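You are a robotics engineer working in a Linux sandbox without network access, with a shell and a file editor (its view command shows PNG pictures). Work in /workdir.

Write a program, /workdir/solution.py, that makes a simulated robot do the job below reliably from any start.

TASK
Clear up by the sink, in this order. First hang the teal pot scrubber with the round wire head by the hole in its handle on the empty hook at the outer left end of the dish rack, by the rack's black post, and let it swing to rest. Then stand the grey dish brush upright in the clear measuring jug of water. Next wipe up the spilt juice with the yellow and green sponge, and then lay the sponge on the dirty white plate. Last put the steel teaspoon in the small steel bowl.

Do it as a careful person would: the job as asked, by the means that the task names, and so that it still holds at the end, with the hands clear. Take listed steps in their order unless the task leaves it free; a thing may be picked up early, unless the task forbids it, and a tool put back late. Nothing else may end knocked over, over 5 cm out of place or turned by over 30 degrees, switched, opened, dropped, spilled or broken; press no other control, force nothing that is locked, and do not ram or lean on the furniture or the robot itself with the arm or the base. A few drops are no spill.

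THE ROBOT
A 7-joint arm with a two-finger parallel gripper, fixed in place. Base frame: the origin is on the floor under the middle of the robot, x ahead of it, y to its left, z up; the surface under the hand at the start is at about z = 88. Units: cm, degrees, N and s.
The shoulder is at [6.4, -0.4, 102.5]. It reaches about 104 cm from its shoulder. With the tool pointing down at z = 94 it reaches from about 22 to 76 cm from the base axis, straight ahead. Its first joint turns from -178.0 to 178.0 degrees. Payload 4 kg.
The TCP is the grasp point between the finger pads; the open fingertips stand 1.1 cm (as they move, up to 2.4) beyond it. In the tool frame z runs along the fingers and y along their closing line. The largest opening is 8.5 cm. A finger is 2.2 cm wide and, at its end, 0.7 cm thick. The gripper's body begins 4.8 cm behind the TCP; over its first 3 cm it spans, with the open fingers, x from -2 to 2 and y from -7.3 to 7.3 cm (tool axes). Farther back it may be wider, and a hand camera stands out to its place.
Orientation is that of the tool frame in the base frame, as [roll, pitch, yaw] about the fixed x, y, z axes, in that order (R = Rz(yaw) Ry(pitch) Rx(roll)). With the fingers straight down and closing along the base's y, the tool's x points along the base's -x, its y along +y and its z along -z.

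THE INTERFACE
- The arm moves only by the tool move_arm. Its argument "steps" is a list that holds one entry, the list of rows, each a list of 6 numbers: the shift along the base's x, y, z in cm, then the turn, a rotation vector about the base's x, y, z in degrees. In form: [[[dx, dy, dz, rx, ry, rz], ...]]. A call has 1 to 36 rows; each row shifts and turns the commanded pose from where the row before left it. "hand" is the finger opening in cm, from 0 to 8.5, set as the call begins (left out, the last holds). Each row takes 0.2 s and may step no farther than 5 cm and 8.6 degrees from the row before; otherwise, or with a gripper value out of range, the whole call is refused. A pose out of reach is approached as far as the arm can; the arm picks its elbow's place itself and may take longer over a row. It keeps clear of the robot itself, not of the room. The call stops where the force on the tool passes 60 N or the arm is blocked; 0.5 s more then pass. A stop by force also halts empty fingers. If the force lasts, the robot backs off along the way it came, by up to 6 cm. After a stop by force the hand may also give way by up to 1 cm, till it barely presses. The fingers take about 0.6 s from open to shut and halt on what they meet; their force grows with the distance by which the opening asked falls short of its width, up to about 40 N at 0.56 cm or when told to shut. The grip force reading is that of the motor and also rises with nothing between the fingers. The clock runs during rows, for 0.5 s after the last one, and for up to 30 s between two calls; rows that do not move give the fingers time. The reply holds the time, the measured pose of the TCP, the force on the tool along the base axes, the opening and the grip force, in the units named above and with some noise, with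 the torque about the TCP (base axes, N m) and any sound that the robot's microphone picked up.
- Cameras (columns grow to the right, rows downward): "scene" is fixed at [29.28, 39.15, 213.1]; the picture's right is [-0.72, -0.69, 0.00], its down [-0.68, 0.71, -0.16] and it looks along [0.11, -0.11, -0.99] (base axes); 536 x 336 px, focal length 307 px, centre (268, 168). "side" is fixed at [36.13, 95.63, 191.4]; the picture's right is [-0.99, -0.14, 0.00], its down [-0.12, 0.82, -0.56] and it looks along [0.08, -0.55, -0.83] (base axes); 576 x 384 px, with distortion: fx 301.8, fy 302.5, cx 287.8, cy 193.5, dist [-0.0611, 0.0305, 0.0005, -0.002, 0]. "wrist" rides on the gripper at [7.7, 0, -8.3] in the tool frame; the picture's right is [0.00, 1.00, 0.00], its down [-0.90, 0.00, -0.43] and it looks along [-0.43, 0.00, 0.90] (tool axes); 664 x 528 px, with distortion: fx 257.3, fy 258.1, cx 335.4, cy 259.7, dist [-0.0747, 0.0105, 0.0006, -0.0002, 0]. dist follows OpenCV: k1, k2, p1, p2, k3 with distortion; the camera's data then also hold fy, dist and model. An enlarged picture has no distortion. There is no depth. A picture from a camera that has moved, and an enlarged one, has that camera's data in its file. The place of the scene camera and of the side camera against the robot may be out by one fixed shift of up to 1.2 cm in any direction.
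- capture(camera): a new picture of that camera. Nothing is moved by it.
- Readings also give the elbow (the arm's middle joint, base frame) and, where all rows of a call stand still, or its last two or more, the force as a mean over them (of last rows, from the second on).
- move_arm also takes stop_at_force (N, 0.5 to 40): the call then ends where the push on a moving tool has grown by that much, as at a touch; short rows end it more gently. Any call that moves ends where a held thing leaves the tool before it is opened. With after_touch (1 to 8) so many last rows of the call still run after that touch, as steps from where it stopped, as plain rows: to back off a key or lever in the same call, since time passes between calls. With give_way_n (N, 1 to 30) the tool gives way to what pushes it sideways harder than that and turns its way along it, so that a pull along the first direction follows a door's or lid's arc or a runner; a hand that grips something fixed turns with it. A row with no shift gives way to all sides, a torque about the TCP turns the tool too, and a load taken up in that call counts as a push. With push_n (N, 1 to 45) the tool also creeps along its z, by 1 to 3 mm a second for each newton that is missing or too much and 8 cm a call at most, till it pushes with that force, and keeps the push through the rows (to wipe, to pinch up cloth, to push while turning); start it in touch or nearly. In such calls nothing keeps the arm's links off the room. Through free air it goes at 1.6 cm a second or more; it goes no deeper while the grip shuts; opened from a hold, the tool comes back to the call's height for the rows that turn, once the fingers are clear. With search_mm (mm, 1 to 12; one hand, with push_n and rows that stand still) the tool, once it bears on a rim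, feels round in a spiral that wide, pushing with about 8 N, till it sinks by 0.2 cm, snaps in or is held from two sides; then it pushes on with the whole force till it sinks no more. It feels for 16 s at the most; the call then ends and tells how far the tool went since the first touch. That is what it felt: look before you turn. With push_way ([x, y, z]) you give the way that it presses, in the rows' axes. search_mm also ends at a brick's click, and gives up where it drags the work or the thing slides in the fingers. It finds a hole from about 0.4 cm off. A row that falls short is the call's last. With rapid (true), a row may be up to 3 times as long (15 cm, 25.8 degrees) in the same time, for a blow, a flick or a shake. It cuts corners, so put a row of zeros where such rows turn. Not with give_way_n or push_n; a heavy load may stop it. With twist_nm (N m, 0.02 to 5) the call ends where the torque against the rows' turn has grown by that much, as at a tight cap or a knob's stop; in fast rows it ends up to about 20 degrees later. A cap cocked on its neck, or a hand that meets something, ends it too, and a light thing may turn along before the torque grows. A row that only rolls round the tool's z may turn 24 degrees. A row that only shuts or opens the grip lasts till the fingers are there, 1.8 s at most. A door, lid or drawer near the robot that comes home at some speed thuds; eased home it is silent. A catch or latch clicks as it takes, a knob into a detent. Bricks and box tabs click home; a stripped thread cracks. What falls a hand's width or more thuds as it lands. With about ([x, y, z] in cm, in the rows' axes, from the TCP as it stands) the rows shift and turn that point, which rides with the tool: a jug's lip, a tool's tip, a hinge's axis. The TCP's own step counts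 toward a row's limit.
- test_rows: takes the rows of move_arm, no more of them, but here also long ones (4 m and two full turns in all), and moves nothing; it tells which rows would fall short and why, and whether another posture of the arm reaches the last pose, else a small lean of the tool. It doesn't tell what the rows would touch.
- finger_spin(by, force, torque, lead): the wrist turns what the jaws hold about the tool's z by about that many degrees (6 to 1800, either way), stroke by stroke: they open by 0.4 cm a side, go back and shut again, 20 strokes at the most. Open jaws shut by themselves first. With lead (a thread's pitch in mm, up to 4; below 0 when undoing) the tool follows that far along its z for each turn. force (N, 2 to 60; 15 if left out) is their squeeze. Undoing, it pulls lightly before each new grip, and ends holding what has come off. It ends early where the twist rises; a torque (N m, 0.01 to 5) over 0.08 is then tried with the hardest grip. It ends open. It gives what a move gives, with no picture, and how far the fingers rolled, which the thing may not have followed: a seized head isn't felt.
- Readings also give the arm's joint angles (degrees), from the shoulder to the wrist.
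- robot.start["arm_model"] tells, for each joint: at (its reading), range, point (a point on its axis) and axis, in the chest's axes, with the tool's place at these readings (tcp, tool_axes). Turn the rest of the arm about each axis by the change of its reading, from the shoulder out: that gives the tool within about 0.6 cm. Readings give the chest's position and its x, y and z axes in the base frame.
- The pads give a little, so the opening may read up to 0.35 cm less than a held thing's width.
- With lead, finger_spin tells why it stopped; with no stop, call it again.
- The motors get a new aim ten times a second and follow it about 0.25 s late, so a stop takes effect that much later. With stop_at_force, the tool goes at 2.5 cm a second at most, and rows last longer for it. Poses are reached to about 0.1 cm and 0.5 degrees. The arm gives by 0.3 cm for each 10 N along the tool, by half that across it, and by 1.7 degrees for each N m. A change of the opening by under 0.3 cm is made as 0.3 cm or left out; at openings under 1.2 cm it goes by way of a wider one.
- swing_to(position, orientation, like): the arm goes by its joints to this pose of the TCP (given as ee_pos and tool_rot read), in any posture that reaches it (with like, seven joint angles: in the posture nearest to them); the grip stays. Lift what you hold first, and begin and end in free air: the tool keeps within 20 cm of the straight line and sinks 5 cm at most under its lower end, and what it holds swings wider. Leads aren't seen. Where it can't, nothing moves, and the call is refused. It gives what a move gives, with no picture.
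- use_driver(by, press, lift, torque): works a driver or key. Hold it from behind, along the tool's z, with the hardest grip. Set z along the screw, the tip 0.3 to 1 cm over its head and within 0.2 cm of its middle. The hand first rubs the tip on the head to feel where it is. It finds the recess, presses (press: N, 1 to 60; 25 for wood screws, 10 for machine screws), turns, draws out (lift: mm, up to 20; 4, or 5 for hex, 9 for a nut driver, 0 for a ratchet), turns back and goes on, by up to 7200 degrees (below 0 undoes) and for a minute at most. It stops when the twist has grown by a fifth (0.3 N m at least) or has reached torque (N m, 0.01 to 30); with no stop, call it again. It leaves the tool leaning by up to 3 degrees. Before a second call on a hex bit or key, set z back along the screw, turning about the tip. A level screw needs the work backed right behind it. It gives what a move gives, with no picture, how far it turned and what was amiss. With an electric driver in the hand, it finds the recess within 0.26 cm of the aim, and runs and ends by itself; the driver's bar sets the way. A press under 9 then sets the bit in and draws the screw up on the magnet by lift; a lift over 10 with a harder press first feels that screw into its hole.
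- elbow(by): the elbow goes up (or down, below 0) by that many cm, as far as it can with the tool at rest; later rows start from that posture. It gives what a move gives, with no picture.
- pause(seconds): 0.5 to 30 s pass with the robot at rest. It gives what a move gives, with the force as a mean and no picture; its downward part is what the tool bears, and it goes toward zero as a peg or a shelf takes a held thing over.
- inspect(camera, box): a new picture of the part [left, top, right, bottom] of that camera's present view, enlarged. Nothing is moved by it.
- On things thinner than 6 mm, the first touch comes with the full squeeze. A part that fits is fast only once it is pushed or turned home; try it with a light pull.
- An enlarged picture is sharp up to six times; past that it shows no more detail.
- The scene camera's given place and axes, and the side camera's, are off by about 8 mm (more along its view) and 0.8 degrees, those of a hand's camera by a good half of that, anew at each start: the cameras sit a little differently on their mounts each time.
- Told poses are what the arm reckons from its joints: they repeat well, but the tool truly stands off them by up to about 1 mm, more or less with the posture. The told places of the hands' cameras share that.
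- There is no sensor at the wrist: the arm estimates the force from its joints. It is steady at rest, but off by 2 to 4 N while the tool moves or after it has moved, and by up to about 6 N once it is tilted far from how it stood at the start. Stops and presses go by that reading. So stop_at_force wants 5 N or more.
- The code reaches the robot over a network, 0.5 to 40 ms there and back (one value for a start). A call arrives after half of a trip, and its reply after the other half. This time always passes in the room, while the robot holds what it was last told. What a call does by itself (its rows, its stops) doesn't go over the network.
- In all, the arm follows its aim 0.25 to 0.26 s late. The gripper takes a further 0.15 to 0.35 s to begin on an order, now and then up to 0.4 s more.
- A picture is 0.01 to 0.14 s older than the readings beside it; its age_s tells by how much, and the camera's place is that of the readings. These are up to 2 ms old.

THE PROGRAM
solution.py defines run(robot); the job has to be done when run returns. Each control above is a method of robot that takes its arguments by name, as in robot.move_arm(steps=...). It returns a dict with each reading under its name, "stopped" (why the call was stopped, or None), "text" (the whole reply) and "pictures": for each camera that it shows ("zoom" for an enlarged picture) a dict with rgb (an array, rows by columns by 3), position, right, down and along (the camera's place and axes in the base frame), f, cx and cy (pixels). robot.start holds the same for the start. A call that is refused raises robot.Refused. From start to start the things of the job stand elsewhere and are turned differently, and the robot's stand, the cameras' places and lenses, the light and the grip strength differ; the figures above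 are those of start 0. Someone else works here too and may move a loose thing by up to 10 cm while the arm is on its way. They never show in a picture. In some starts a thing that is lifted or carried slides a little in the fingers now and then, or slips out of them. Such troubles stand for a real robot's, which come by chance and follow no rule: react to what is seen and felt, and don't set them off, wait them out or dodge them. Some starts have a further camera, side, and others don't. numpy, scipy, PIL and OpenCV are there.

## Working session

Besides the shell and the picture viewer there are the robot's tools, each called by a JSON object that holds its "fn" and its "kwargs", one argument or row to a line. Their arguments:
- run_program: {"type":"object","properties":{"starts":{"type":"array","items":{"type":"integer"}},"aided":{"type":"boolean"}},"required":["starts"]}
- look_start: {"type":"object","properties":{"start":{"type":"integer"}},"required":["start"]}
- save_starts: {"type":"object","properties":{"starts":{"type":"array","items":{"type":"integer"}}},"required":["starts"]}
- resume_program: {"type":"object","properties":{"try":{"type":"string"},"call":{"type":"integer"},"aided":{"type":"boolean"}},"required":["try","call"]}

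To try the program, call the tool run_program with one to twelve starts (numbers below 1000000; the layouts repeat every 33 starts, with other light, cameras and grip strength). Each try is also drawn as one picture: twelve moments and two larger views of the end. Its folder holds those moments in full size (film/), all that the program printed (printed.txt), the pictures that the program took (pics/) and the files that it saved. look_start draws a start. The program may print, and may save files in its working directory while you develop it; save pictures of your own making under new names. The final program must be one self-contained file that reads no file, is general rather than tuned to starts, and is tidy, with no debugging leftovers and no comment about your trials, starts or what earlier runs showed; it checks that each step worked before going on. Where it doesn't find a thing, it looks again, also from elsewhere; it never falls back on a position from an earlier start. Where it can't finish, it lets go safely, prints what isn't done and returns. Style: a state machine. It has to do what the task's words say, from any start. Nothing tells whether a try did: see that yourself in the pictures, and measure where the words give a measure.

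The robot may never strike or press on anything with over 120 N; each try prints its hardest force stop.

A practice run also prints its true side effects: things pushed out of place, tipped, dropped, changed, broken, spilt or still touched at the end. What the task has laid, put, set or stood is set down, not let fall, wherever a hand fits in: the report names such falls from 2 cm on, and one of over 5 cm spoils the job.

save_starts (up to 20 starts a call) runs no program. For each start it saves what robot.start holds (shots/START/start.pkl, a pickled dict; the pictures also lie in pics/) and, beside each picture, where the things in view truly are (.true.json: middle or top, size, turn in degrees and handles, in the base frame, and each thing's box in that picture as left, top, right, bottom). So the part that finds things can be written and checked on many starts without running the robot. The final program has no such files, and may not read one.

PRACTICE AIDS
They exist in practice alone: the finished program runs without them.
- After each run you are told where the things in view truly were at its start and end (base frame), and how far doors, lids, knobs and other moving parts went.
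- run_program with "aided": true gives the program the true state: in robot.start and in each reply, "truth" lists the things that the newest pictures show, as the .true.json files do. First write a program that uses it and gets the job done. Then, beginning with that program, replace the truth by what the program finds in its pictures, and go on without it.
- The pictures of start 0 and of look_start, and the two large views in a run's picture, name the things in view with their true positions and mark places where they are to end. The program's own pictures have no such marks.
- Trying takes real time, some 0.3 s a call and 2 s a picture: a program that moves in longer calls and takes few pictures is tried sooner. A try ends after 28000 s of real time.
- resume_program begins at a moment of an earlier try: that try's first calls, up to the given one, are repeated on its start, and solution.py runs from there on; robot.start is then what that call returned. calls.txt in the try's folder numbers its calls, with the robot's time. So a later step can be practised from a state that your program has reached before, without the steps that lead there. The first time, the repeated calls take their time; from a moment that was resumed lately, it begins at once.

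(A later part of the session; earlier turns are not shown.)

```bash
cd /workdir; cat src/30_things.py src/35_pictures.py
```

```text
# ---------------------------------------------------------------- the things and the ways to handle them

@dataclass(frozen=True, eq=False)
class Utensil:
    """A thing to be picked up. Its frame lies on the counter, with x toward its working end."""
    name: str
    balls: np.ndarray
    width: float            # where it is gripped
    widths: tuple           # finger openings at which it is held
    spots: tuple            # places along x to grip it, the best first
    tilts: tuple            # of the fingers toward the working end, the best first
    leans: tuple            # of the fingers to the side
    sides: tuple            # where the hand's camera is: 0 over the working end, 180 over the other
    other_spots: tuple = () # places that do for shifting it
    floor: float = 0.2      # the fingertips' gap to the counter
    squeeze: float = 0.0    # the opening asked for when gripping

    @property
    def opening(self):
        return min(self.width + 2.0, WIDE_OPEN)

    def is_held(self, reading):
        return self.widths[0] < reading["grip_width"] < self.widths[1] and reading["finger_force"] > 2

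    def balls_in(self, frame):
        return np.column_stack([carry(frame, self.balls[:, :3]), self.balls[:, 3]])

    def obstacle(self, frame):
        return Balls(self.balls_in(frame))

    def middle(self, spot):
        """The point on the thing's axis at this place along x."""
        return np.array([spot, 0, np.interp(spot, self.balls[:, 0], self.balls[:, 2])])

    def grasps(self, any_hold=False):
        """Tool frames in the thing's frame and their costs; with any_hold, those that only serve to shift it."""
        choices = (self.spots, self.tilts, self.leans, self.sides)
        if any_hold:
            choices = (self.spots + self.other_spots, range(-45, 46, 15), range(-30, 31, 10), (0, 180))
        frames, costs = [], []
        for spot, tilt, lean, side in lattice(*choices):
            frame, middle = turn(X, lean) @ turn(Y, -tilt) @ DOWN @ turn(Z, side), self.middle(spot)
            corners = carry(frame, pad_corners(self.width + 1.5 * (lean != 0)))[:, 2]
            z = self.floor - min(corners.min(), carry(frame, pad_corners(self.width))[:, 2].min())
            if self.floor + self.width * np.sin(np.radians(abs(lean))) < middle[2] + 0.1:
                x, y = frame[:2, 2] * (middle[2] - z) / frame[2, 2]
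                frames.append(shift(spot - x, -y, z) @ frame)
                costs.append(abs(spot - self.spots[0]) / 12 + abs(tilt - self.tilts[0]) / 60 + abs(lean) / 12)
        return np.array(frames), np.array(costs)


@dataclass(frozen=True, eq=False)
class Vessel:
    """A round thing that stands on the counter. Its frame lies on the counter under its middle, x toward any handle."""
    name: str
    radius: float
    height: float
    hollow: bool = False
    spout_to_handle: tuple = ()

    def obstacle(self, frame):
        levels = (COUNTER, COUNTER + self.height)
        parts = [Block(frame, (0, 0), self.radius, *levels, self.hollow)]
        if self.spout_to_handle:
            parts.append(box(frame, self.spout_to_handle, (-1.5, 1.5), levels))
        return Several(parts)


SCRUBBER = Utensil("pot scrubber", np.vstack([along([(0, 0, 0.4, 1.15), (15, 0, 0.4, 1.2)], 2.2), (19.2, 0, 1.4, 3.5)]),
                   width=2.5, widths=(1.2, 3.2), floor=0.03,
                   spots=(9.3,), tilts=(0, -8, 8), leans=(0,), sides=(180,), other_spots=(5,))
BRUSH = Utensil("dish brush", along([(-11.7, 0, 0.6, 0.9), (-7, 0, 1.3, 1.25), (5, 0, 3, 1), (7.5, 0, 2.1, 2.1),
                                     (10, 0, 2, 2.5)], 2.7),
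                width=2.5, widths=(0.9, 3.2),
                spots=(-6.5, -8.5), tilts=(45, 38, 52), leans=(0, -8, 8), sides=(0,), other_spots=(-3, 1, 4.5))
SPONGE = Utensil("sponge", lattice((-2.9, 0, 2.9), (-1.4, 1.4), (1.6,), (1.8,)),
                 width=6.0, widths=(3.0, 6.6), floor=0.9, squeeze=4.0,
                 spots=(0,), tilts=(0, 15, -15, 25, -25, 35, -35, 45, -45), leans=(0, -6, 6), sides=(0, 180))
SPOON = Utensil("teaspoon", np.vstack([along([(-6.5, 0, 0.15, 0.5), (-3.5, 0, 0.35, 0.5), (1.7, 0, 1.3, 0.4)], 1.5),
                                       (5, 0, 0.8, 1.7)]),
                width=0.8, widths=(0.15, 1.6), floor=-0.03,
                spots=(-0.7, 0.5, -1.7), tilts=(0, 15, -15, 30), leans=(0,), sides=(0, 180))
JUG = Vessel("measuring jug", 6.0, 14.5, spout_to_handle=(-8.2, 10))
PLATE = Vessel("plate", 10.0, 2.0)
BEAKER = Vessel("beaker", 4.1, 16.2)
BOWL = Vessel("steel bowl", 7.0, 5.3, hollow=True)

HOOK_WIRE = np.array([(0, 0, 0), (0.9, 0, -0.79), (1.78, 0, -0.79), (2.48, 0, -0.16), (2.48, 0, 3.5)])
HOOK_ON_RACK = shift(14.8, 0.8, 29.3)
HOLE = shift(z=0.4)


def furniture(rack):
    """The dish rack and what is built round it. Its frame lies on the counter at the free end of its foot."""
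    def part(xs, ys, zs):
        return box(rack, xs, ys, COUNTER + np.array(zs))

    return {"wall": part((27.5, 60), (-200, 200), (0, 150)),
            "cupboard": part((-7, 30), (-200, 200), (64, 150)),
            "shelf": part((-1.5, 24), (-80, -0.6), (34, 64)),
            "foot": part((-1, 24), (-1, 1), (0, 3.0)),
            "post": part((20.8, 24), (-1, 1), (0, 57)),
            "boards": part((19, 30), (5, 46), (0, 36)),
            "hanging utensils": part((15.8, 24), (-70, -4.5), (13, 34)),
            "tap": part((-6.5, 24), (-39, -33), (0, 34))}


def worktop(rack):
    """The counter from its front edge to the wall, as far as the sink; by the sink it is less deep."""
    return Several([box(rack, (front, 27.5), (end, 100), (0, COUNTER)) for front, end in ((-45.7, -6.5), (-37, -16.5))])


def on_hook(hook, x, z, pitch, yaw=0.0):
    """The scrubber's frame with its hole at this place from the hook's tip, and its head swung out by pitch."""
    return hook @ shift(x, 0, z) @ turn(Z, yaw) @ turn(Y, 90 + pitch) @ turn(X, 180) @ inverse(HOLE)


def hanging_ways(hook):
    """Scrubber frames that lead its hole over the tip and down the wire, and their costs."""
    choices = lattice((20, 16, 12), (0, -8, 8))
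    ways = [[on_hook(hook, -3, 1.1, pitch, yaw), on_hook(hook, -0.33, 0.1, pitch, yaw),
             on_hook(hook, 0.45, -0.39, pitch, yaw), on_hook(hook, 0.9, -0.7, pitch - 4, yaw),
             on_hook(hook, 1.3, -0.8, 8, yaw), on_hook(hook, 1.3, -1.25, 8, yaw)] for pitch, yaw in choices]
    return np.array(ways), (20 - choices[:, 0]) / 15 + np.abs(choices[:, 1]) / 15


def in_jug(jug, side, roll, offset, height, lean):
    """The brush's frame, head down in the jug and leaning to a side."""
    return jug @ turn(Z, side) @ shift(offset, 0, height) @ turn(Y, 90 + lean) @ turn(X, roll) @ shift(-10, 0, -2)


def standing_ways(jug, bowl):
    """Brush frames from over the jug to leaning on its rim, away from the spout and the bowl, and their costs."""
    choices, ways = lattice(range(-105, 106, 35), range(0, 360, 30), (35, 20, 0)), []
    for side, roll, slant in choices:
        over = in_jug(jug, side, roll, 0, JUG.height + 7, 0)
        ways.append([over @ shift(10, 0, 2) @ turn(Y, -slant) @ shift(-10, 0, -2), over,
                     in_jug(jug, side, roll, 0, 5, 0), in_jug(jug, side, roll, -0.3, 3.0, 21)])
    toward_bowl = np.cos(np.radians(choices[:, 0] - heading(carry(inverse(jug), bowl[:3, 3])) + 30))
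    return np.array(ways), np.abs(choices[:, 1] - 180) / 600 + (35 - choices[:, 2]) / 40 + (1 + toward_bowl) / 2


def in_bowl(bowl, side, roll=0.0, offset=3.0, slope=31):
    """The spoon's frame with its tip on the bowl's bottom and its handle over the rim."""
    return bowl @ turn(Z, side) @ shift(offset, 0, 0.8) @ turn(Y, slope) @ shift(-6.3, 0, -0.5) @ turn(X, roll)


def putting_ways(bowl):
    """Spoon frames from over the bowl down into it, and their costs."""
    choices = lattice(range(0, 360, 15), range(-45, 46, 15), (0, 1))
    lying = np.array([in_bowl(bowl, side, roll, 3 - 1.5 * steep, 31 + 8 * steep) for side, roll, steep in choices])
    ways = np.stack([shift(z=rise) @ lying for rise in (BOWL.height + 2.5, 3, 0)], axis=1)
    return ways, np.abs(choices[:, 1]) / 150 + choices[:, 2] / 5


def leaning(head, level, play, rim, rolls):
    """Frames with a thing's head at a level within some play of the origin, and its handle on a rim (radius, z)."""
    x, y, side, roll = lattice(*[np.linspace(-play, play, 9)] * 2, range(0, 360, 6), rolls).T
    ahead = x * np.cos(np.radians(side)) + y * np.sin(np.radians(side))
    slope = np.degrees(np.arctan2(rim[1] - level, ahead + np.sqrt(np.abs(rim[0] ** 2 - x * x - y * y + ahead ** 2))))
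    turns = Rotation.from_euler("ZYX", np.column_stack([side, slope, roll]), degrees=True).as_rotvec(degrees=True)
    return moves(np.column_stack([x, y, np.full_like(x, level), turns])[np.hypot(x, y) <= play]) @ inverse(pose(head))


def resting_frames(utensil):
    """The frames, in that of its vessel, in which a thing may come to rest there."""
    if utensil is BRUSH:
        return leaning((10, 0, 2), 2.8, 3.0, (4.9, JUG.height), range(0, 360, 90))
    if utensil is SPOON:
        return leaning((6.3, 0, 0.6), 0.9, 5.2, (6.7, BOWL.height + 0.3), (0, 180))
    return moves(lattice(range(-4, 5), range(-4, 5), (0.6,), (0,), (0,), range(0, 180, 10)))


def laying_ways(spots, height=0.0, pitch=15):
    """Frames of a thing lying flat, from over the spots down onto them and turned every way, and their costs."""
    ways = [[shift(*spot[:2], COUNTER + height + rise) @ turn(Z, yaw) for rise in (9, 0)]
            for spot in spots for yaw in range(0, 360, pitch)]
    return np.array(ways), np.zeros(len(ways))


def wiping_ways(spill):
    """Sponge frames for strokes to and fro in two lanes that cover the spill's points, and their costs."""
    ways = []
    for yaw in range(0, 360, 15):
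        axes = shift(*spill.mean(axis=0)) @ turn(Z, yaw)
        local = carry(inverse(axes), spill)[:, :2]
        middle, half = (local.max(axis=0) + local.min(axis=0)) / 2, np.ptp(local, axis=0) / 2
        lane, stroke = max(half[0] - 3, 0.5), max(half[1] + 0.5, 3)
        ways.append([axes @ shift(*middle) @ shift(x * lane, y * stroke, z)
                     for x, y, z in ((0, 0, 9), (0, 0, 0), (-1, -1, 0), (-1, 1, 0), (1, 1, 0), (1, -1, 0))])
    return np.array(ways), np.zeros(len(ways))


def views(point, distances, holding):
    """Tool frames from which the hand's camera sees a point clear of the fingers, and their costs."""
    choices = lattice(range(0, 360, 45), range(-135, 136, 45), (0, 20, 40), distances)
    choices = choices[(choices[:, 2] > 0) | (choices[:, 0] == 0)]
    aim = turn(X, -24) @ turn(Y, -18) if holding else turn(X, -10)
    frames = [shift(*point) @ turn(Z, azimuth) @ turn(Y, -slant) @ DOWN @ turn(Z, 90 + roll + 180 * (slant == 0 == roll))
              @ shift(z=-distance) @ aim @ inverse(CAMERA) for azimuth, roll, slant, distance in choices]
    return np.array(frames)[:, None], choices[:, 2] / 50 + np.abs(choices[:, 3] - distances[0]) / 30


# ---------------------------------------------------------------- pictures

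TONE = np.array([(1 / 3, 1, -0.5), (1 / 3, 0, 1), (1 / 3, -1, -0.5)], np.float32)


class Colour(Enum):
    """The mean and the tolerance of brightness, warmth and greenness, as logarithms against the counter."""
    BARE = (-0.15, 0, 0), (0.7, 0.1, 0.06)
    TEAL = (-0.25, -0.55, 0.18), (0.9, 0.3, 0.14)
    GREY = (-0.35, -0.14, -0.02), (0.7, 0.085, 0.06)
    GREEN = (-0.87, -0.23, 0.36), (0.9, 0.25, 0.2)
    WHITE = (0.15, -0.09, -0.01), (0.45, 0.08, 0.06)
    WATER = (-0.25, -0.08, 0.01), (0.6, 0.08, 0.06)
    STEEL = (-1.05, 0.02, 0), (0.75, 0.2, 0.08)
    BLACK = (-1.6, -0.05, 0), (0.7, 0.3, 0.15)
    JUICE = (-0.2, 0.4, 0.03), (0.7, 0.24, 0.08)
    DISTINCT = "whatever is lighter or darker than its surroundings"
    GLINTING = "whatever has fine edges that run every way, as the reflections in a spoon's bowl"


def slopes(image):
    """The squares and the product of a picture's slopes along its rows and columns."""
    image = cv2.GaussianBlur(image, (0, 0), 0.8)
    du, dv = cv2.Sobel(image, -1, 1, 0), cv2.Sobel(image, -1, 0, 1)
    return (du * du).sum(axis=2), (dv * dv).sum(axis=2), (du * dv).sum(axis=2)


def edge_field(image):
    """The direction of the edge at each pixel, as the cosine and sine of its double; 0 where there is no edge."""
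    uu, vv, uv = slopes(image)
    strength = uu + vv
    grain = 6 * np.percentile(strength, 35) + 0.1
    sharp = np.dstack([vv - uu, -2 * uv]) / (cv2.dilate(strength, np.ones((3, 3))) + grain)[..., None]
    return (0.6 * sharp + 1.1 * cv2.GaussianBlur(sharp, (0, 0), 2.0)).astype(np.float32)


def doubled(directions):
    u, v = directions[..., 0], directions[..., 1]
    return np.stack([u * u - v * v, 2 * u * v], axis=-1) / (u * u + v * v + 1e-12)[..., None]


def line(corners, step=0.5):
    """An outline along a polyline: rows of a point, a direction and, for a rod, its radius (a fourth column)."""
    rows = along(corners, step)
    middles, directions = (rows[1:] + rows[:-1]) / 2, unit(np.diff(rows[:, :3], axis=0))
    if rows.shape[1] == 3:
        return np.column_stack([middles, directions, np.zeros(len(middles))])
    return np.vstack([np.column_stack([middles[:, :3], directions, side * middles[:, 3]]) for side in (1, -1)])


def ring(radius, z, x=0.0, count=48):
    points = circle(radius, z, count, x)
    return line([*points, points[0]], np.inf)


def mirrored(rows):
    """Points or an outline, together with their image across the plane y = 0."""
    return np.vstack([rows, rows * (1, -1, 1, 1, -1, 1, 1)[:rows.shape[1]]])


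@dataclass(frozen=True, eq=False)
class Look:
    """How a thing shows in a picture: outlines that all have to be there, and points of known colours."""
    outlines: list
    colours: list = ()
    flat: bool = True       # its outlines tell little when they are seen edge-on
    odds: float = 1.0
    crowded: float = 0.0    # the share of its score that it keeps where the counter round it is not bare

    @property
    def middle(self):
        return np.vstack(self.outlines)[:, :3].mean(axis=0)

    @property
    def reach(self):
        return np.linalg.norm(np.vstack(self.outlines)[:, :3] - self.middle, axis=1).max()

    @property
    def alone(self):
        """The look without the counter round it."""
        return replace(self, colours=[pair for pair in self.colours if pair[0] is not Colour.BARE])

    def moved(self, frame):
        outlines = [np.hstack([carry(frame, rows[:, :3]), rows[:, 3:6] @ frame[:3, :3].T, rows[:, 6:]])
                    for rows in self.outlines]
        return replace(self, outlines=outlines, colours=[(colour, carry(frame, at)) for colour, at in self.colours])

    def score(self, fits, shares):
        """One score, up to about 1, from how well each outline fits and each colour is met."""
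        edges = np.prod([np.clip(fit, 0, 1.2) + 0.05 for fit in fits], axis=0) ** (1 / len(fits))
        own, around = (np.prod([0.2 + 0.8 * share for (colour, _), share in zip(self.colours, shares)
                                if (colour is Colour.BARE) == bare], axis=0) for bare in (False, True))
        return self.odds * edges * own * np.maximum(around, self.crowded)


class Picture:
    """A picture of the hand's camera, with the camera's true frame and a mask of what the hand hides."""

    def __init__(self, data, mounting, scale=1.0):
        told = pose(data["position"], np.column_stack([data["right"], data["down"], data["along"]]))
        self.tool = told @ inverse(CAMERA)
        self.frame = self.tool @ mounting
        self.place = self.frame[:3, 3]
        self.focal = scale * np.array([data["f"], data.get("fy", data["f"])])
        self.centre = scale * (np.array([data["cx"], data["cy"]]) + 0.5) - 0.5
        self.distortion = data.get("dist", np.zeros(5))
        rgb = cv2.resize(np.asarray(data["rgb"], np.float32), None, fx=scale, fy=scale, interpolation=cv2.INTER_AREA)
        self.light = np.log(rgb + 16)
        self.clear = np.ones(rgb.shape[:2], np.float32)
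        self.glare = (rgb.max(axis=2) > 248).astype(np.float32)
        self.tone, self.worktop, self.layers = None, None, {}

    @cached_property
    def edges(self):
        return edge_field(self.light)

    def layer(self, colour):
        """How like this colour each pixel is, from 0 to 1."""
        if colour not in self.layers:
            self.layers[colour] = self.likeness(colour, self.focal[0] / (self.place[2] - COUNTER)).astype(np.float32)
        return self.layers[colour]

    def likeness(self, colour, pixels_per_cm):
        if colour is Colour.DISTINCT:
            level, reach = np.clip(180 + 60 * self.tone[..., 0], 0, 255), int(np.clip(3 * pixels_per_cm, 5, 100))
            contrast = (level - cv2.medianBlur(level.astype(np.uint8), 2 * reach + 1)) ** 2
            return contrast / (contrast + 80)
        if colour is Colour.GLINTING:
            uu, vv, uv = (cv2.GaussianBlur(part, (0, 0), 0.35 * pixels_per_cm) for part in slopes(self.light))
            across = uu + vv - np.hypot(uu - vv, 2 * uv)
            return across / (across + 0.27)
        mean, tolerance = np.array(colour.value, np.float32)
        return 1 / (1 + np.sum(((self.tone - mean) / tolerance) ** 2, axis=2) ** 2)

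    def project(self, points):
        local = (points - self.place) @ self.frame[:3, :3]
        x, y = np.clip(np.moveaxis(local[..., :2] / np.maximum(local[..., 2:], 1e-3), -1, 0), -2.5, 2.5)
        k1, k2, p1, p2, k3 = self.distortion
        r = x * x + y * y
        grown = 1 + r * (k1 + r * (k2 + r * k3)) + 2 * (p1 * y + p2 * x)
        return (np.stack([x * grown + p2 * r, y * grown + p1 * r], axis=-1) * self.focal + self.centre).astype("f")

    @staticmethod
    def sample(layer, pixels):
        return cv2.remap(layer, pixels, None, cv2.INTER_LINEAR)

    def like(self, colour, points, pixels):
        """How like this colour the points are. Where the counter glares or has ended, nothing is seen to lie on it."""
        values = self.sample(self.layer(colour), pixels)
        if colour is Colour.BARE and self.worktop:
            values = np.maximum(values, 0.9 * np.maximum(self.sample(self.glare, pixels), self.worktop.gap(points) > 0))
        return values

    def hide(self, points):
        """Masks what lies behind the hull of these points."""
        cv2.fillConvexPoly(self.clear, cv2.convexHull(self.project(points).astype(np.int32)), 0.0)

    def mean(self, values, pixels):
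        """For each row, the mean of the values that are in view; low where few are."""
        clear = self.sample(self.clear, pixels)
        return np.sum(0.92 * clear * values + 0.02, axis=1) / np.sum(0.92 * clear + 0.08, axis=1)

    def fit(self, frames, outline):
        """For each frame, how well edges run along an outline."""
        points, directions = carry(frames, outline[:, :3]), outline[:, 3:6] @ np.swapaxes(frames[:, :3, :3], 1, 2)
        if outline[:, 6].any():
            points = points + outline[:, 6:] * unit(np.cross(directions, points - self.place))
        pixels = self.project(points)
        wanted = doubled(self.project(points + 0.05 * directions) - pixels)
        return self.mean(np.sum(self.sample(self.edges, pixels) * wanted, axis=-1), pixels)

    def share(self, frames, colour, points):
        """For each frame, how well its points have this colour."""
        points = carry(frames, points)
        pixels = self.project(points)
        return self.mean(self.like(colour, points, pixels), pixels)

    def in_view(self, frames, look):
        """For each frame, how fully a look shows: 1 where most of it is in view and it is not seen edge-on."""
        clear = self.sample(self.clear, self.project(carry(frames, np.vstack(look.outlines)[::3, :3]))).mean(axis=1)
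        facing = np.sum(frames[:, :3, 2] * unit(carry(frames, look.middle) - self.place), axis=1) if look.flat else 1
        return np.minimum(clear / 0.7, 1) * np.minimum(facing ** 2 / 0.3, 1)

    def rate(self, frames, look):
        """How well a thing at each of these frames fits the picture."""
        score = look.score([self.fit(frames, outline) for outline in look.outlines],
                           [self.share(frames, colour, points) for colour, points in look.colours])
        return score * self.in_view(frames, look)


def rating(look, pictures, power=3):
    """A function that rates frames by all the pictures; with a high power, the best of them counts most."""
    return lambda frames: np.linalg.norm([picture.rate(frames, look) for picture in pictures], power, axis=0)


def best(fits):
    """Of pairs of a frame and its score, the one that scores most."""
    return max(fits, key=lambda fit: fit[1])


class Plan:
    """A square of the counter as the pictures show it, in cells along the base's axes."""

    def __init__(self, pictures, middle, half, cell=0.5):
        self.pictures, self.cell = pictures, cell
        x, y = np.meshgrid(*(np.arange(-half, half, cell) + centre for centre in middle[:2]))
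        self.points = np.dstack([x, y, np.full_like(x, COUNTER)])

    def merged(self, height, read, unseen):
        """The mean over the pictures of what read takes from each, on a level at this height."""
        total, weight = 0.01 * unseen, 0.01
        for picture in self.pictures:
            pixels = picture.project(self.points + height * Z)
            clear = cv2.erode(picture.sample(picture.clear, pixels), np.ones((3, 3)))
            total, weight = total + clear * read(picture, pixels), weight + clear
        return (total / weight).astype(np.float32)

    def layer(self, colour, height=0.0, unseen=0.4):
        return self.merged(height, lambda picture, pixels: picture.like(colour, self.points, pixels), unseen)

    def edges(self, height):
        return self.merged(height, lambda picture, pixels: np.moveaxis(
            edge_field(picture.sample(picture.light, pixels)), 2, 0), 0.0)

    def gather(self, layer, points, weights=itertools.repeat(1)):
        """For each cell, the weighted mean of a layer over these points about it."""
        cells = np.rint(points[:, :2] / self.cell).astype(int)
        margin = np.abs(cells).max()
        windows = sliding_window_view(np.pad(layer, margin, mode="edge"), layer.shape)
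        return sum(float(weight) * windows[y, x] for (x, y), weight in zip(cells + margin, weights)) / len(cells)

    def trace(self, edges, outline):
        """For each cell, how well the edges run along an outline about it."""
        points = outline[:, :3] + outline[:, 6:] * np.cross(Z, outline[:, 3:6])
        return sum(self.gather(part, points, wanted) for part, wanted in zip(edges, doubled(outline[:, 3:5]).T))

    def likely(self, look, yaws, count, allowed=None):
        """The frames on the counter, or on its allowed cells, at which a look fits best, roughly and well apart."""
        edges = [self.edges(np.median(outline[:, 2])) for outline in look.outlines]
        layers = [self.layer(colour, points[:, 2].mean()) for colour, points in look.colours]
        scores, frames = [], []
        for turned in (look.moved(turn(Z, yaw)) for yaw in yaws):
            scores.append(look.score([0.1 + self.trace(*pair) for pair in zip(edges, turned.outlines)],
                                     [self.gather(layer, pair[1]) for layer, pair in zip(layers, turned.colours)]))
            if allowed is not None:
                scores[-1] *= np.maximum(2 * self.gather(allowed, np.vstack(turned.outlines)[::5]) - 1, 0)
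        scores = np.array(scores)
        for _ in range(count):
            index, row, column = np.unravel_index(np.argmax(scores), scores.shape)
            frames.append(pose(self.points[row, column]) @ turn(Z, yaws[index]))
            alike = np.abs(wrap(np.array(yaws) - yaws[index])) < 25
            scores[alike, max(row - 6, 0):row + 7, max(column - 6, 0):column + 7] = -1
        return frames

    def read(self, layer, points):
        """The values of a layer, with or without levels upward from the counter, at the cells of these points."""
        cells = (points - self.points[0, 0])[..., ::-1][..., -layer.ndim:] / self.cell
        return ndimage.map_coordinates(layer, np.moveaxis(cells, -1, 0), order=1, mode="nearest")
```

```bash
cd /workdir; cat src/38_looks.py
```

```text
# ---------------------------------------------------------------- how the things look

def beside(corners):
    """Points of bare counter on either side of a thing."""
    points = np.insert(along(corners, 1.5), 2, 0, axis=1)
    return (Colour.BARE, points), (Colour.BARE, points * (1, -1, 1))


def lying(look, tail, head, surround):
    """The looks of a thing on the counter: as it should lie, and rolled over about the line from tail to head."""
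    over = look.moved(pose(tail) @ turn(unit(np.subtract(head, tail)), 180) @ inverse(pose(tail)))
    return [replace(side, colours=[*side.colours, *beside(surround)], odds=odds)
            for side, odds in ((look, 1), (over, 0.85))]


def spoon_bowl(size, z):
    return circle(size, z, 24) * (2.3, 1.45, 1) + (4.8, 0, 0)


PADS = Look([mirrored(np.vstack([
    line([(1.06, 4.88, 0.84), (1.06, 4.33, 0.84)], 0.15), line([(0.66, 4.28, 1.09), (-0.78, 4.28, 1.09)], 0.25),
    line([(-1.08, 4.28, 0.8), (-1.08, 4.28, -2.63)], 0.3),
    line([(1.06, 4.98, 0.7), (1.06, 4.98, -2.63), (1.06, 4.45, -2.63), (1.06, 4.45, 0.7)], 0.25)]))], flat=False)
FOOT = Look([line([(0, 0, 1.7, 1.05), (20, 0, 1.7, 1.05)], 0.8)],
            [(Colour.BLACK, along([(0, 0, 2), (21, 0, 2)], 1.5)), *beside([(-4, 0), (-3, 3), (18, 3)])], flat=False)
RACK = Look([*FOOT.outlines, line([(21.9, 0, 5, 0.9), (21.9, 0, 15, 0.9)], 0.8)],
            [*FOOT.colours, (Colour.BLACK, along([(21.9, 0, 4), (21.9, 0, 15)], 1))], flat=False)
HOOK = Look([line(np.insert(HOOK_WIRE[part], 3, 0.14, axis=1), step)
             for part, step in (([0, 1], 0.15), ([1, 2, 3], 0.2), ([3, 4], 0.5))], flat=False)
SCRUBBER_LOOK = Look(
    [mirrored(line([(-0.6, 1.1, 0.4), (10, 1.37, 0.4), (13.5, 0.78, 0.4), (16, 0.78, 0.4)], 0.8)),
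     np.vstack([line([(-1.15, -0.7, 0.4), (-1.15, 0.7, 0.4)], 0.3), ring(0.65, 0.6, 0, 12), ring(3.3, 1.2, 19.3, 8)])],
    [(Colour.TEAL, mirrored(along([(1.2, 0.6, 0.6), (10, 0.8, 0.6), (14.5, 0.3, 0.6)], 1.5)))], crowded=0.6)
BRUSH_LOOK = Look(
    [*np.split(line([(-11.3, 0, 0.7, 1.05), (-7, 0, 1.3, 1.2), (-4, 0, 1.75, 1.15), (2, 0, 2.6, 0.85),
                     (6.5, 0, 3.1, 0.85)], 0.9), 2),
     np.vstack([ring(1.05, 0.7, -11.45, 12)[3:9], ring(0.4, 0.9, -11.4, 6), ring(2, 3, 10, 18)[np.r_[-6:6]]])],
    [(Colour.GREY, mirrored(along([(-10, 0.5, 1), (-4, 0.5, 1.8), (7, 0.25, 3)], 1.5)))], crowded=0.55)
SPOON_LOOK = Look(
    [*np.split(mirrored(line([(-6.95, 0, 0.2), (-6.6, 0.42, 0.2), (-4, 0.45, 0.2), (-2, 0.37, 0.66), (0, 0.25, 1.08),
                              (1.7, 0.18, 1.34)], 0.6)), 2), line(spoon_bowl(1, 1.05)[np.r_[-1:24]], np.inf)],
    [(Colour.DISTINCT, along([(-6.3, 0, 0.1), (-4, 0, 0.27), (-2, 0, 0.62), (1.7, 0, 1.3)], 0.7)),
     (Colour.GLINTING, spoon_bowl(0.65, 0.8)[::2])], crowded=0.6)
WATER = (Colour.WATER, circle(3.5, 5, 12))
LOOKS = {
    SCRUBBER: lying(SCRUBBER_LOOK, (0, 0, 0.4), (19.3, 0, 1.55), [(-2.5, 0), (-2, 2.5), (14, 2.5)]),
    BRUSH: lying(BRUSH_LOOK, (-11.7, 0, 0.8), (10, 0, 2.2),
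                 [(-14, 0), (-12.5, 1.9), (-9, 2.2), (-6, 2.8), (6, 3.2)]),
    SPOON: lying(SPOON_LOOK, (-7, 0, 0.65), (7, 0, 0.65), [(-8, 0), (-7, 1.3), (1, 1.5), (5, 2.6), (8.5, 0)]),
    SPONGE: [Look([mirrored(line([(-4.2, 3.15, 3.1), (4.2, 3.15, 3.1)], 0.7)),
                   np.vstack([line([(x, -2.7, 3.1), (x, 2.7, 3.1)], 0.7) for x in (-4.65, 4.65)])],
                  [(Colour.GREEN, lattice((-3.9, -1.3, 1.3, 3.9), (-2.4, 0, 2.4), (3.2,)))])],
    JUG: [Look([ring(5.85, 14.5)], [WATER], odds=0.6),
          Look([ring(5.85, 14.5)[np.r_[-20:20]], mirrored(np.vstack([
              line([(-5.6, 2.3, 14.5), (-7.1, 0.2, 14.5)], 0.3), line([(6.6, 1, 14), (9.2, 1, 13.5)], 0.6)]))], [WATER])],
    PLATE: [Look([ring(10, 2)], [(Colour.WHITE, circle(8, 1.5, 16))])],
    BEAKER: [Look([ring(4, 16, count=32)], [(Colour.GREY, circle(2.8, 16, 12))])],
    BOWL: [Look([ring(7.45, 5.3, count=32), ring(6.7, 5.3, count=32)], [(Colour.STEEL, circle(5, 5.3, 16))])]}
YAWS = {SPONGE: range(0, 180, 10), JUG: [0], PLATE: [0], BEAKER: [0], BOWL: [0]}
ENOUGH = {SCRUBBER: 0.25, BRUSH: 0.25, SPONGE: 0.4, SPOON: 0.18, JUG: 0.42, PLATE: 0.35, BOWL: 0.35}
PLAIN = {SCRUBBER: 0.3, BRUSH: 0.3, SPONGE: 0.45, SPOON: 0.33, JUG: 0.55, PLATE: 0.42, BEAKER: 0.5, BOWL: 0.52}
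AT_REST = {BRUSH: 0.22, SPONGE: 0.4, SPOON: 0.28}
PLAY = {SCRUBBER: (0.5, 0.08, 0.2, 1, 4, 1), BRUSH: (0.7, 0.1, 0.3, 5, 20, 2)}
```

```bash
cd /workdir; cat src/40_sight.py
```

```text
# ---------------------------------------------------------------- seeing

def hand_hulls(opening):
    """Sets of points in the tool frame whose hulls cover the hand as its camera sees it."""
    half, tip = opening / 2, fingertip(opening)
    pad = lattice((-1.25, 1.25), (half - 0.15, half + 1.1), (tip + 0.15, tip - 4))
    link = np.vstack([lattice((-1.6, 1.6), (half, half + 2), (tip - 3.3, tip - 4.8)),
                      lattice((-2, 2), (half + 3,), (tip - 5.3,)), lattice((-2.1, 2.1), (1, 6), (-8,))])
    palm = np.vstack([lattice((-2, 2), (-4, 4), (-5.2,)), lattice((3.8,), (-3.5, 3.5), (-8,))])
    return [palm] + [part * (1, side, 1) for part in (pad, link) for side in (1, -1)]


def load_hulls(balls):
    """Sets of points whose hulls cover a row of balls."""
    corners = balls[:, None, :3] + (0.75 * balls[:, None, 3:] + 0.2) * lattice(*[(-1, 1)] * 3)
    return np.concatenate([corners[:-1], corners[1:]], axis=1)


class Clutter:
    """Whatever else stands on the counter beside the rack: it may fill any column that no picture looks through."""
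    TALLEST = 21

    def __init__(self, pictures, middle, rack):
        self.plan = Plan(pictures, middle, 70, 1.0)
        levels = self.plan.points + np.arange(self.TALLEST + 12)[:, None, None, None] * Z
        self.empty = np.zeros(levels.shape[:3], bool)
        for picture in pictures:
            counter = self.open_counter(picture)
            self.empty |= np.array([picture.sample(counter, picture.project(level)) > 0.5 for level in levels])
        x, y, _ = np.moveaxis(carry(inverse(rack), self.plan.points), -1, 0)
        self.top = worktop(rack).gap(self.plan.points) == 0
        self.open = (ndimage.binary_erosion(self.empty[0]) & ndimage.binary_erosion(self.top, iterations=2)).astype(float)
        self.empty[0] |= (x < -36) | (y < 2.5)
        self.empty[self.TALLEST:] = True
        self.distance = None

    @staticmethod
    def open_counter(picture):
        """The pixels of the wide, smooth stretches that have the counter's colour."""
        smooth = (cv2.blur(picture.layer(Colour.BARE), (3, 3)) > 0.25) & (np.linalg.norm(picture.edges, axis=2) < 0.55)
        labels = ndimage.label(ndimage.binary_erosion(smooth & (picture.clear > 0.5), iterations=2))[0]
        wide = np.bincount(labels.ravel()) > 2500
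        return ndimage.binary_dilation(wide[labels] & (labels > 0), iterations=4).astype(np.float32)

    def forget(self, obstacle):
        """Takes a thing that is known otherwise out of the clutter."""
        self.empty[0] |= obstacle.gap(self.plan.points + Z) < 1.5
        self.distance = None

    def gap(self, points):
        if self.distance is None:
            self.empty[0] = ~ndimage.binary_opening(~self.empty[0], np.ones((3, 3)))
            self.distance = ndimage.distance_transform_edt(np.logical_or.accumulate(self.empty)) - 1.0
        return self.plan.read(self.distance, points) + np.maximum(points[..., 2] - COUNTER - len(self.distance), 0)

    def bare(self, points):
        """Which rows of points lie wholly on dry, open counter."""
        return np.all(self.plan.read(self.open, points) > 0.9, axis=1)

    def risk(self, obstacles):
        """A function that tells how bad a fall from each point would be: least from low over the open counter."""
        free = self.top & (Several(obstacles).gap(self.plan.points + 2.5 * Z) > 0)
        room = ndimage.gaussian_filter(ndimage.distance_transform_edt(free) - ndimage.distance_transform_edt(~free), 1.5)

        def badness(points):
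            inside, height = self.plan.read(room, points), np.maximum(points[..., 2] - COUNTER, 0)
            return 0.5 + 0.5 * np.tanh((2 + height / 6 - inside) / 5) + np.maximum(-inside, 0) / 25 + height / 80
        return badness


class Sight:
    """Takes pictures with the hand's camera and finds the things in them."""

    def __init__(self, robot, arm):
        self.robot, self.arm = robot, arm
        scene, self.lens = robot.start["pictures"]["scene"], Picture(robot.start["pictures"]["wrist"], CAMERA)
        place, direction = np.array(scene["position"]), np.array(scene["along"])
        self.middle = place + direction * (COUNTER - place[2]) / direction[2]
        self.mounting, self.counter, self.worktop = self.calibrate(self.lens), None, None

    @staticmethod
    def calibrate(picture):
        """The camera's true frame on the tool, from where the wide-open finger pads show."""
        offsets = np.pad(lattice(*[np.linspace(-1.2, 1.2, 25)] * 3) * (1, 1, 1.5), ((0, 0), (0, 3)))
        frames, score = picture.frame @ moves(offsets) @ inverse(CAMERA), rating(PADS, [picture])
        return inverse(refine(score, frames[np.argmax(score(frames))], (0.06, 0.06, 0.06, 0, 0, 0))[0]) @ picture.frame

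    def develop(self, data, scale=1.0, past_load=True):
        """A picture with the hand masked, and its colours told against that of the counter."""
        picture, hulls = Picture(data, self.mounting, scale), hand_hulls(self.arm.opening)
        if past_load and self.arm.held:
            hulls += list(load_hulls(self.arm.load))
        for hull in hulls:
            picture.hide(carry(picture.tool, hull))
        if self.counter is None:
            pixels = picture.project(Plan([], self.middle, 18).points)
            light, clear = picture.sample(picture.light, pixels), picture.sample(picture.clear, pixels)
            self.counter = np.median(light[clear > 0.9], axis=0)
        picture.tone, picture.worktop = (picture.light - self.counter) @ TONE, self.worktop
        return picture

    def picture(self, past_load=True):
        return self.develop(self.robot.capture(camera="wrist")["pictures"]["wrist"], past_load=past_load)

    def enlarged(self, point, half):
        """An enlarged picture that shows so many cm to either side of a point."""
        local, size = carry(inverse(self.arm.tool @ self.mounting), point), np.array(self.lens.clear.shape[::-1])
        reach = size * np.clip(self.lens.focal[1] * half / max(local[2], 1) / size[1], 1 / 12, 1 / 2)
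        centre = np.clip(self.lens.project(carry(self.lens.frame, local)), reach, size - reach)
        corners = np.r_[centre - reach, centre + reach].astype(int).tolist()
        return self.develop(self.robot.inspect(camera="wrist", box=corners)["pictures"]["zoom"], 0.5)

    # ------------------------------------------------------------ things on the counter

    def fitted(self, thing, pictures, frame):
        """The frame on the counter near this one at which a thing best fits the pictures, and its score."""
        fits, middle, head = [], LOOKS[thing][0].middle, LOOKS[thing][0].outlines[-1][:, :3].mean(axis=0)
        turns = moves(np.pad(np.arange(0, 360, 3.0)[:, None], ((0, 0), (5, 0))))
        turned = np.vstack([frame @ pose(pivot) @ turns @ pose(-pivot) for pivot in (middle, head)])
        borne = 1.0
        if isinstance(thing, Utensil):
            borne = np.mean(1 / (1 + self.worktop.gap(carry(turned, thing.balls[:, :3] * (1, 1, 0))) ** 2), axis=1)
        for look in LOOKS[thing]:
            score = rating(look.alone, pictures)
            found = refine(score, turned[np.argmax(score(turned) * borne)], (0.5, 0.5, 0, 0, 0, 2.5), middle)[0]
            fits.append((found, rating(look, pictures)(found[None])[0]))
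        return best(fits)

    def exposed(self, thing, plan, pictures):
        """The cells of a plan on which a thing can lie, and which no other thing hides in all the pictures."""
        others = {name: obstacle for name, obstacle in self.arm.planner.obstacles.items() if name != thing.name}
        known = Several([obstacle for name, obstacle in others.items() if name not in ("clutter", PLATE.name)])
        rays = np.array([(picture.place - plan.points) / (picture.place[2] - COUNTER) for picture in pictures])
        seen = known.gap(plan.points + 2.5 * rays) > 1
        for height in (7, 11, 15):
            seen &= Several(others.values()).gap(plan.points + height * rays) > 0
        return seen.any(axis=0) & (self.worktop.gap(plan.points) < 1) & (others["wall"].gap(plan.points) > 11)

    def candidates(self, thing, pictures, near=None):
        """The three frames on the counter at which a thing most likely is, with their scores."""
        look = LOOKS[thing][0]
        plan = Plan(pictures, self.middle, 60) if near is None else Plan(pictures, near[:2, 3], 24)

        def merit(fit):
            return fit[1] if near is None else fit[1] / (1 + (apart(fit[0], near)[0] / 25) ** 2)

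        allowed = self.exposed(thing, plan, pictures) if isinstance(thing, Utensil) else None
        rough = [refine(rating(look, pictures), frame, (0.6, 0.6, 0, 0, 0, 4), look.middle, 80, 5)
                 for frame in plan.likely(look, YAWS.get(thing, range(0, 360, 6)), 6, allowed)]
        fits = [self.fitted(thing, pictures, frame) for frame, _ in sorted(rough, key=merit)[-3:]]
        return sorted(fits, key=merit, reverse=True)

    def locate(self, thing, pictures):
        """The frame of a thing that may be anywhere on the counter; None unless the pictures show it plainly."""
        frame, score = self.candidates(thing, pictures)[0]
        return frame if score > PLAIN[thing] else None

    def search(self, thing, near=None):
        """The frame of a thing as it is seen from here, with a closer look at doubtful places; None if it is not."""
        look = LOOKS[thing][0]
        for frame, score in self.candidates(thing, [self.picture()], near):
            if ENOUGH[thing] / 3 < score < PLAIN[thing]:
                frame, score = self.fitted(thing, [self.enlarged(carry(frame, look.middle), look.reach + 3)], frame)
            if score > ENOUGH[thing]:
                flipped = thing is SPONGE and near is not None and frame[:3, 0] @ near[:3, 0] < 0
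                return frame @ turn(Z, 180) if flipped else frame
        return None

    def gone(self, thing, frame):
        """Whether a new picture shows that a thing is not at this frame."""
        picture, looks = self.picture(), [look.alone for look in LOOKS[thing]]
        found, score = best(refine(rating(look, [picture]), frame, (0.4, 0.4, 0, 0, 0, 2), look.middle) for look in looks)
        seen = picture.in_view(frame[None], looks[0])[0]
        REPORT.append((thing.name, seen, score, apart(found, frame)))
        return seen > 0.6 and (score < 0.6 * ENOUGH[thing] * seen or apart(found, frame)[0] > 1.5)

    def rack(self, pictures):
        """The frame of the dish rack, from its black foot and post; None if they are not seen."""
        frame, score = best(refine(rating(RACK, pictures, 1), frame, (2, 0.6, 0, 0, 0, 3), (10, 0, 0), 200)
                            for frame in Plan(pictures, self.middle, 60).likely(FOOT, range(0, 360, 6), 8))
        return frame if score > 0.3 else None

    @staticmethod
    def stains(plan):
        """The masks of the patches in a plan that have the juice's colour."""
        labels, count = ndimage.label(ndimage.binary_opening(plan.layer(Colour.JUICE, unseen=0) > 0.35))
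        return [labels == label + 1 for label in range(count)]

    def spill(self, pictures):
        """The points of the largest patch of juice with bare counter all round it; None if there is none."""
        plan = Plan(pictures, self.middle, 60)
        bare, patches = plan.layer(Colour.BARE) * (self.worktop.gap(plan.points) == 0), []
        for stain in self.stains(plan):
            border = ndimage.binary_dilation(stain, iterations=5) & ~ndimage.binary_dilation(stain, iterations=2)
            if 8 < stain.sum() * plan.cell ** 2 < 200 and np.median(bare[border]) > 0.5:
                patches.append(plan.points[stain])
        return max(patches, key=len, default=None)

    def traces(self, spill):
        """The points of a spill and its surroundings that are not seen to be clean; None if there are none."""
        picture = self.picture()
        plan = Plan([picture], spill.mean(axis=0), 11, 0.25)
        hidden = spill[picture.sample(picture.clear, picture.project(spill[None]))[0] < 0.5]
        patches = [plan.points[stain] for stain in self.stains(plan) if stain.sum() * plan.cell ** 2 > 0.7]
        return np.vstack([*patches, hidden]) if patches or len(hidden) > len(spill) / 5 else None

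    # ------------------------------------------------------------ things off the counter

    @staticmethod
    def hook(pictures, guess):
        """The frame of the empty hook's tip; None if it is not seen near the guess."""
        frame = refine(rating(HOOK, pictures, 1), guess, (1.3, 0.8, 0.5, 0, 0, 0), count=4000, rounds=6)[0]
        frame, score = refine(rating(HOOK, pictures, 1), frame, (0.1, 0.05, 0.05, 0, 0, 0))
        return frame if score > 0.48 * len(pictures) else None

    def hold(self, utensil, in_hand):
        """A held thing's frame on the tool, as it has slid and turned between the pads."""
        if utensil not in PLAY:
            return in_hand
        picture = self.picture(past_load=False)
        frame, score = best(refine(rating(look.alone, [picture]), picture.tool @ in_hand, PLAY[utensil],
                                   inverse(in_hand)[:3, 3], 500, 14) for look in LOOKS[utensil])
        REPORT.append((utensil.name, score))
        return inverse(picture.tool) @ frame if score > ENOUGH[utensil] else in_hand

    def hanging(self, hook):
        """The frame of the scrubber on the hook; None if it is not seen there."""
        frame, score = refine(rating(SCRUBBER_LOOK, [self.picture()]), on_hook(hook, 1.3, -1.25, 0),
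                              (0.2, 0.2, 0.3, 15, 6, 6), HOLE[:3, 3], 400)
        REPORT.append(('hanging', score))
        return frame if score > ENOUGH[SCRUBBER] else None

    def resting(self, utensil, vessel, place):
        """The frame of a thing in or on the vessel at this place; None if it is not seen there."""
        picture = self.picture()
        place = self.fitted(vessel, [picture], place)[0]
        look, frames = LOOKS[utensil][0].alone, place @ resting_frames(utensil)
        score = rating(look, [picture])
        frame, score = best(refine(score, frames[index], (0.4, 0.4, 0.3, 10, 3, 3), look.middle)
                            for index in np.argsort(-score(frames))[:5])
        REPORT.append(('resting', score))
        return frame if score > AT_REST[utensil] else None
REPORT = []
```

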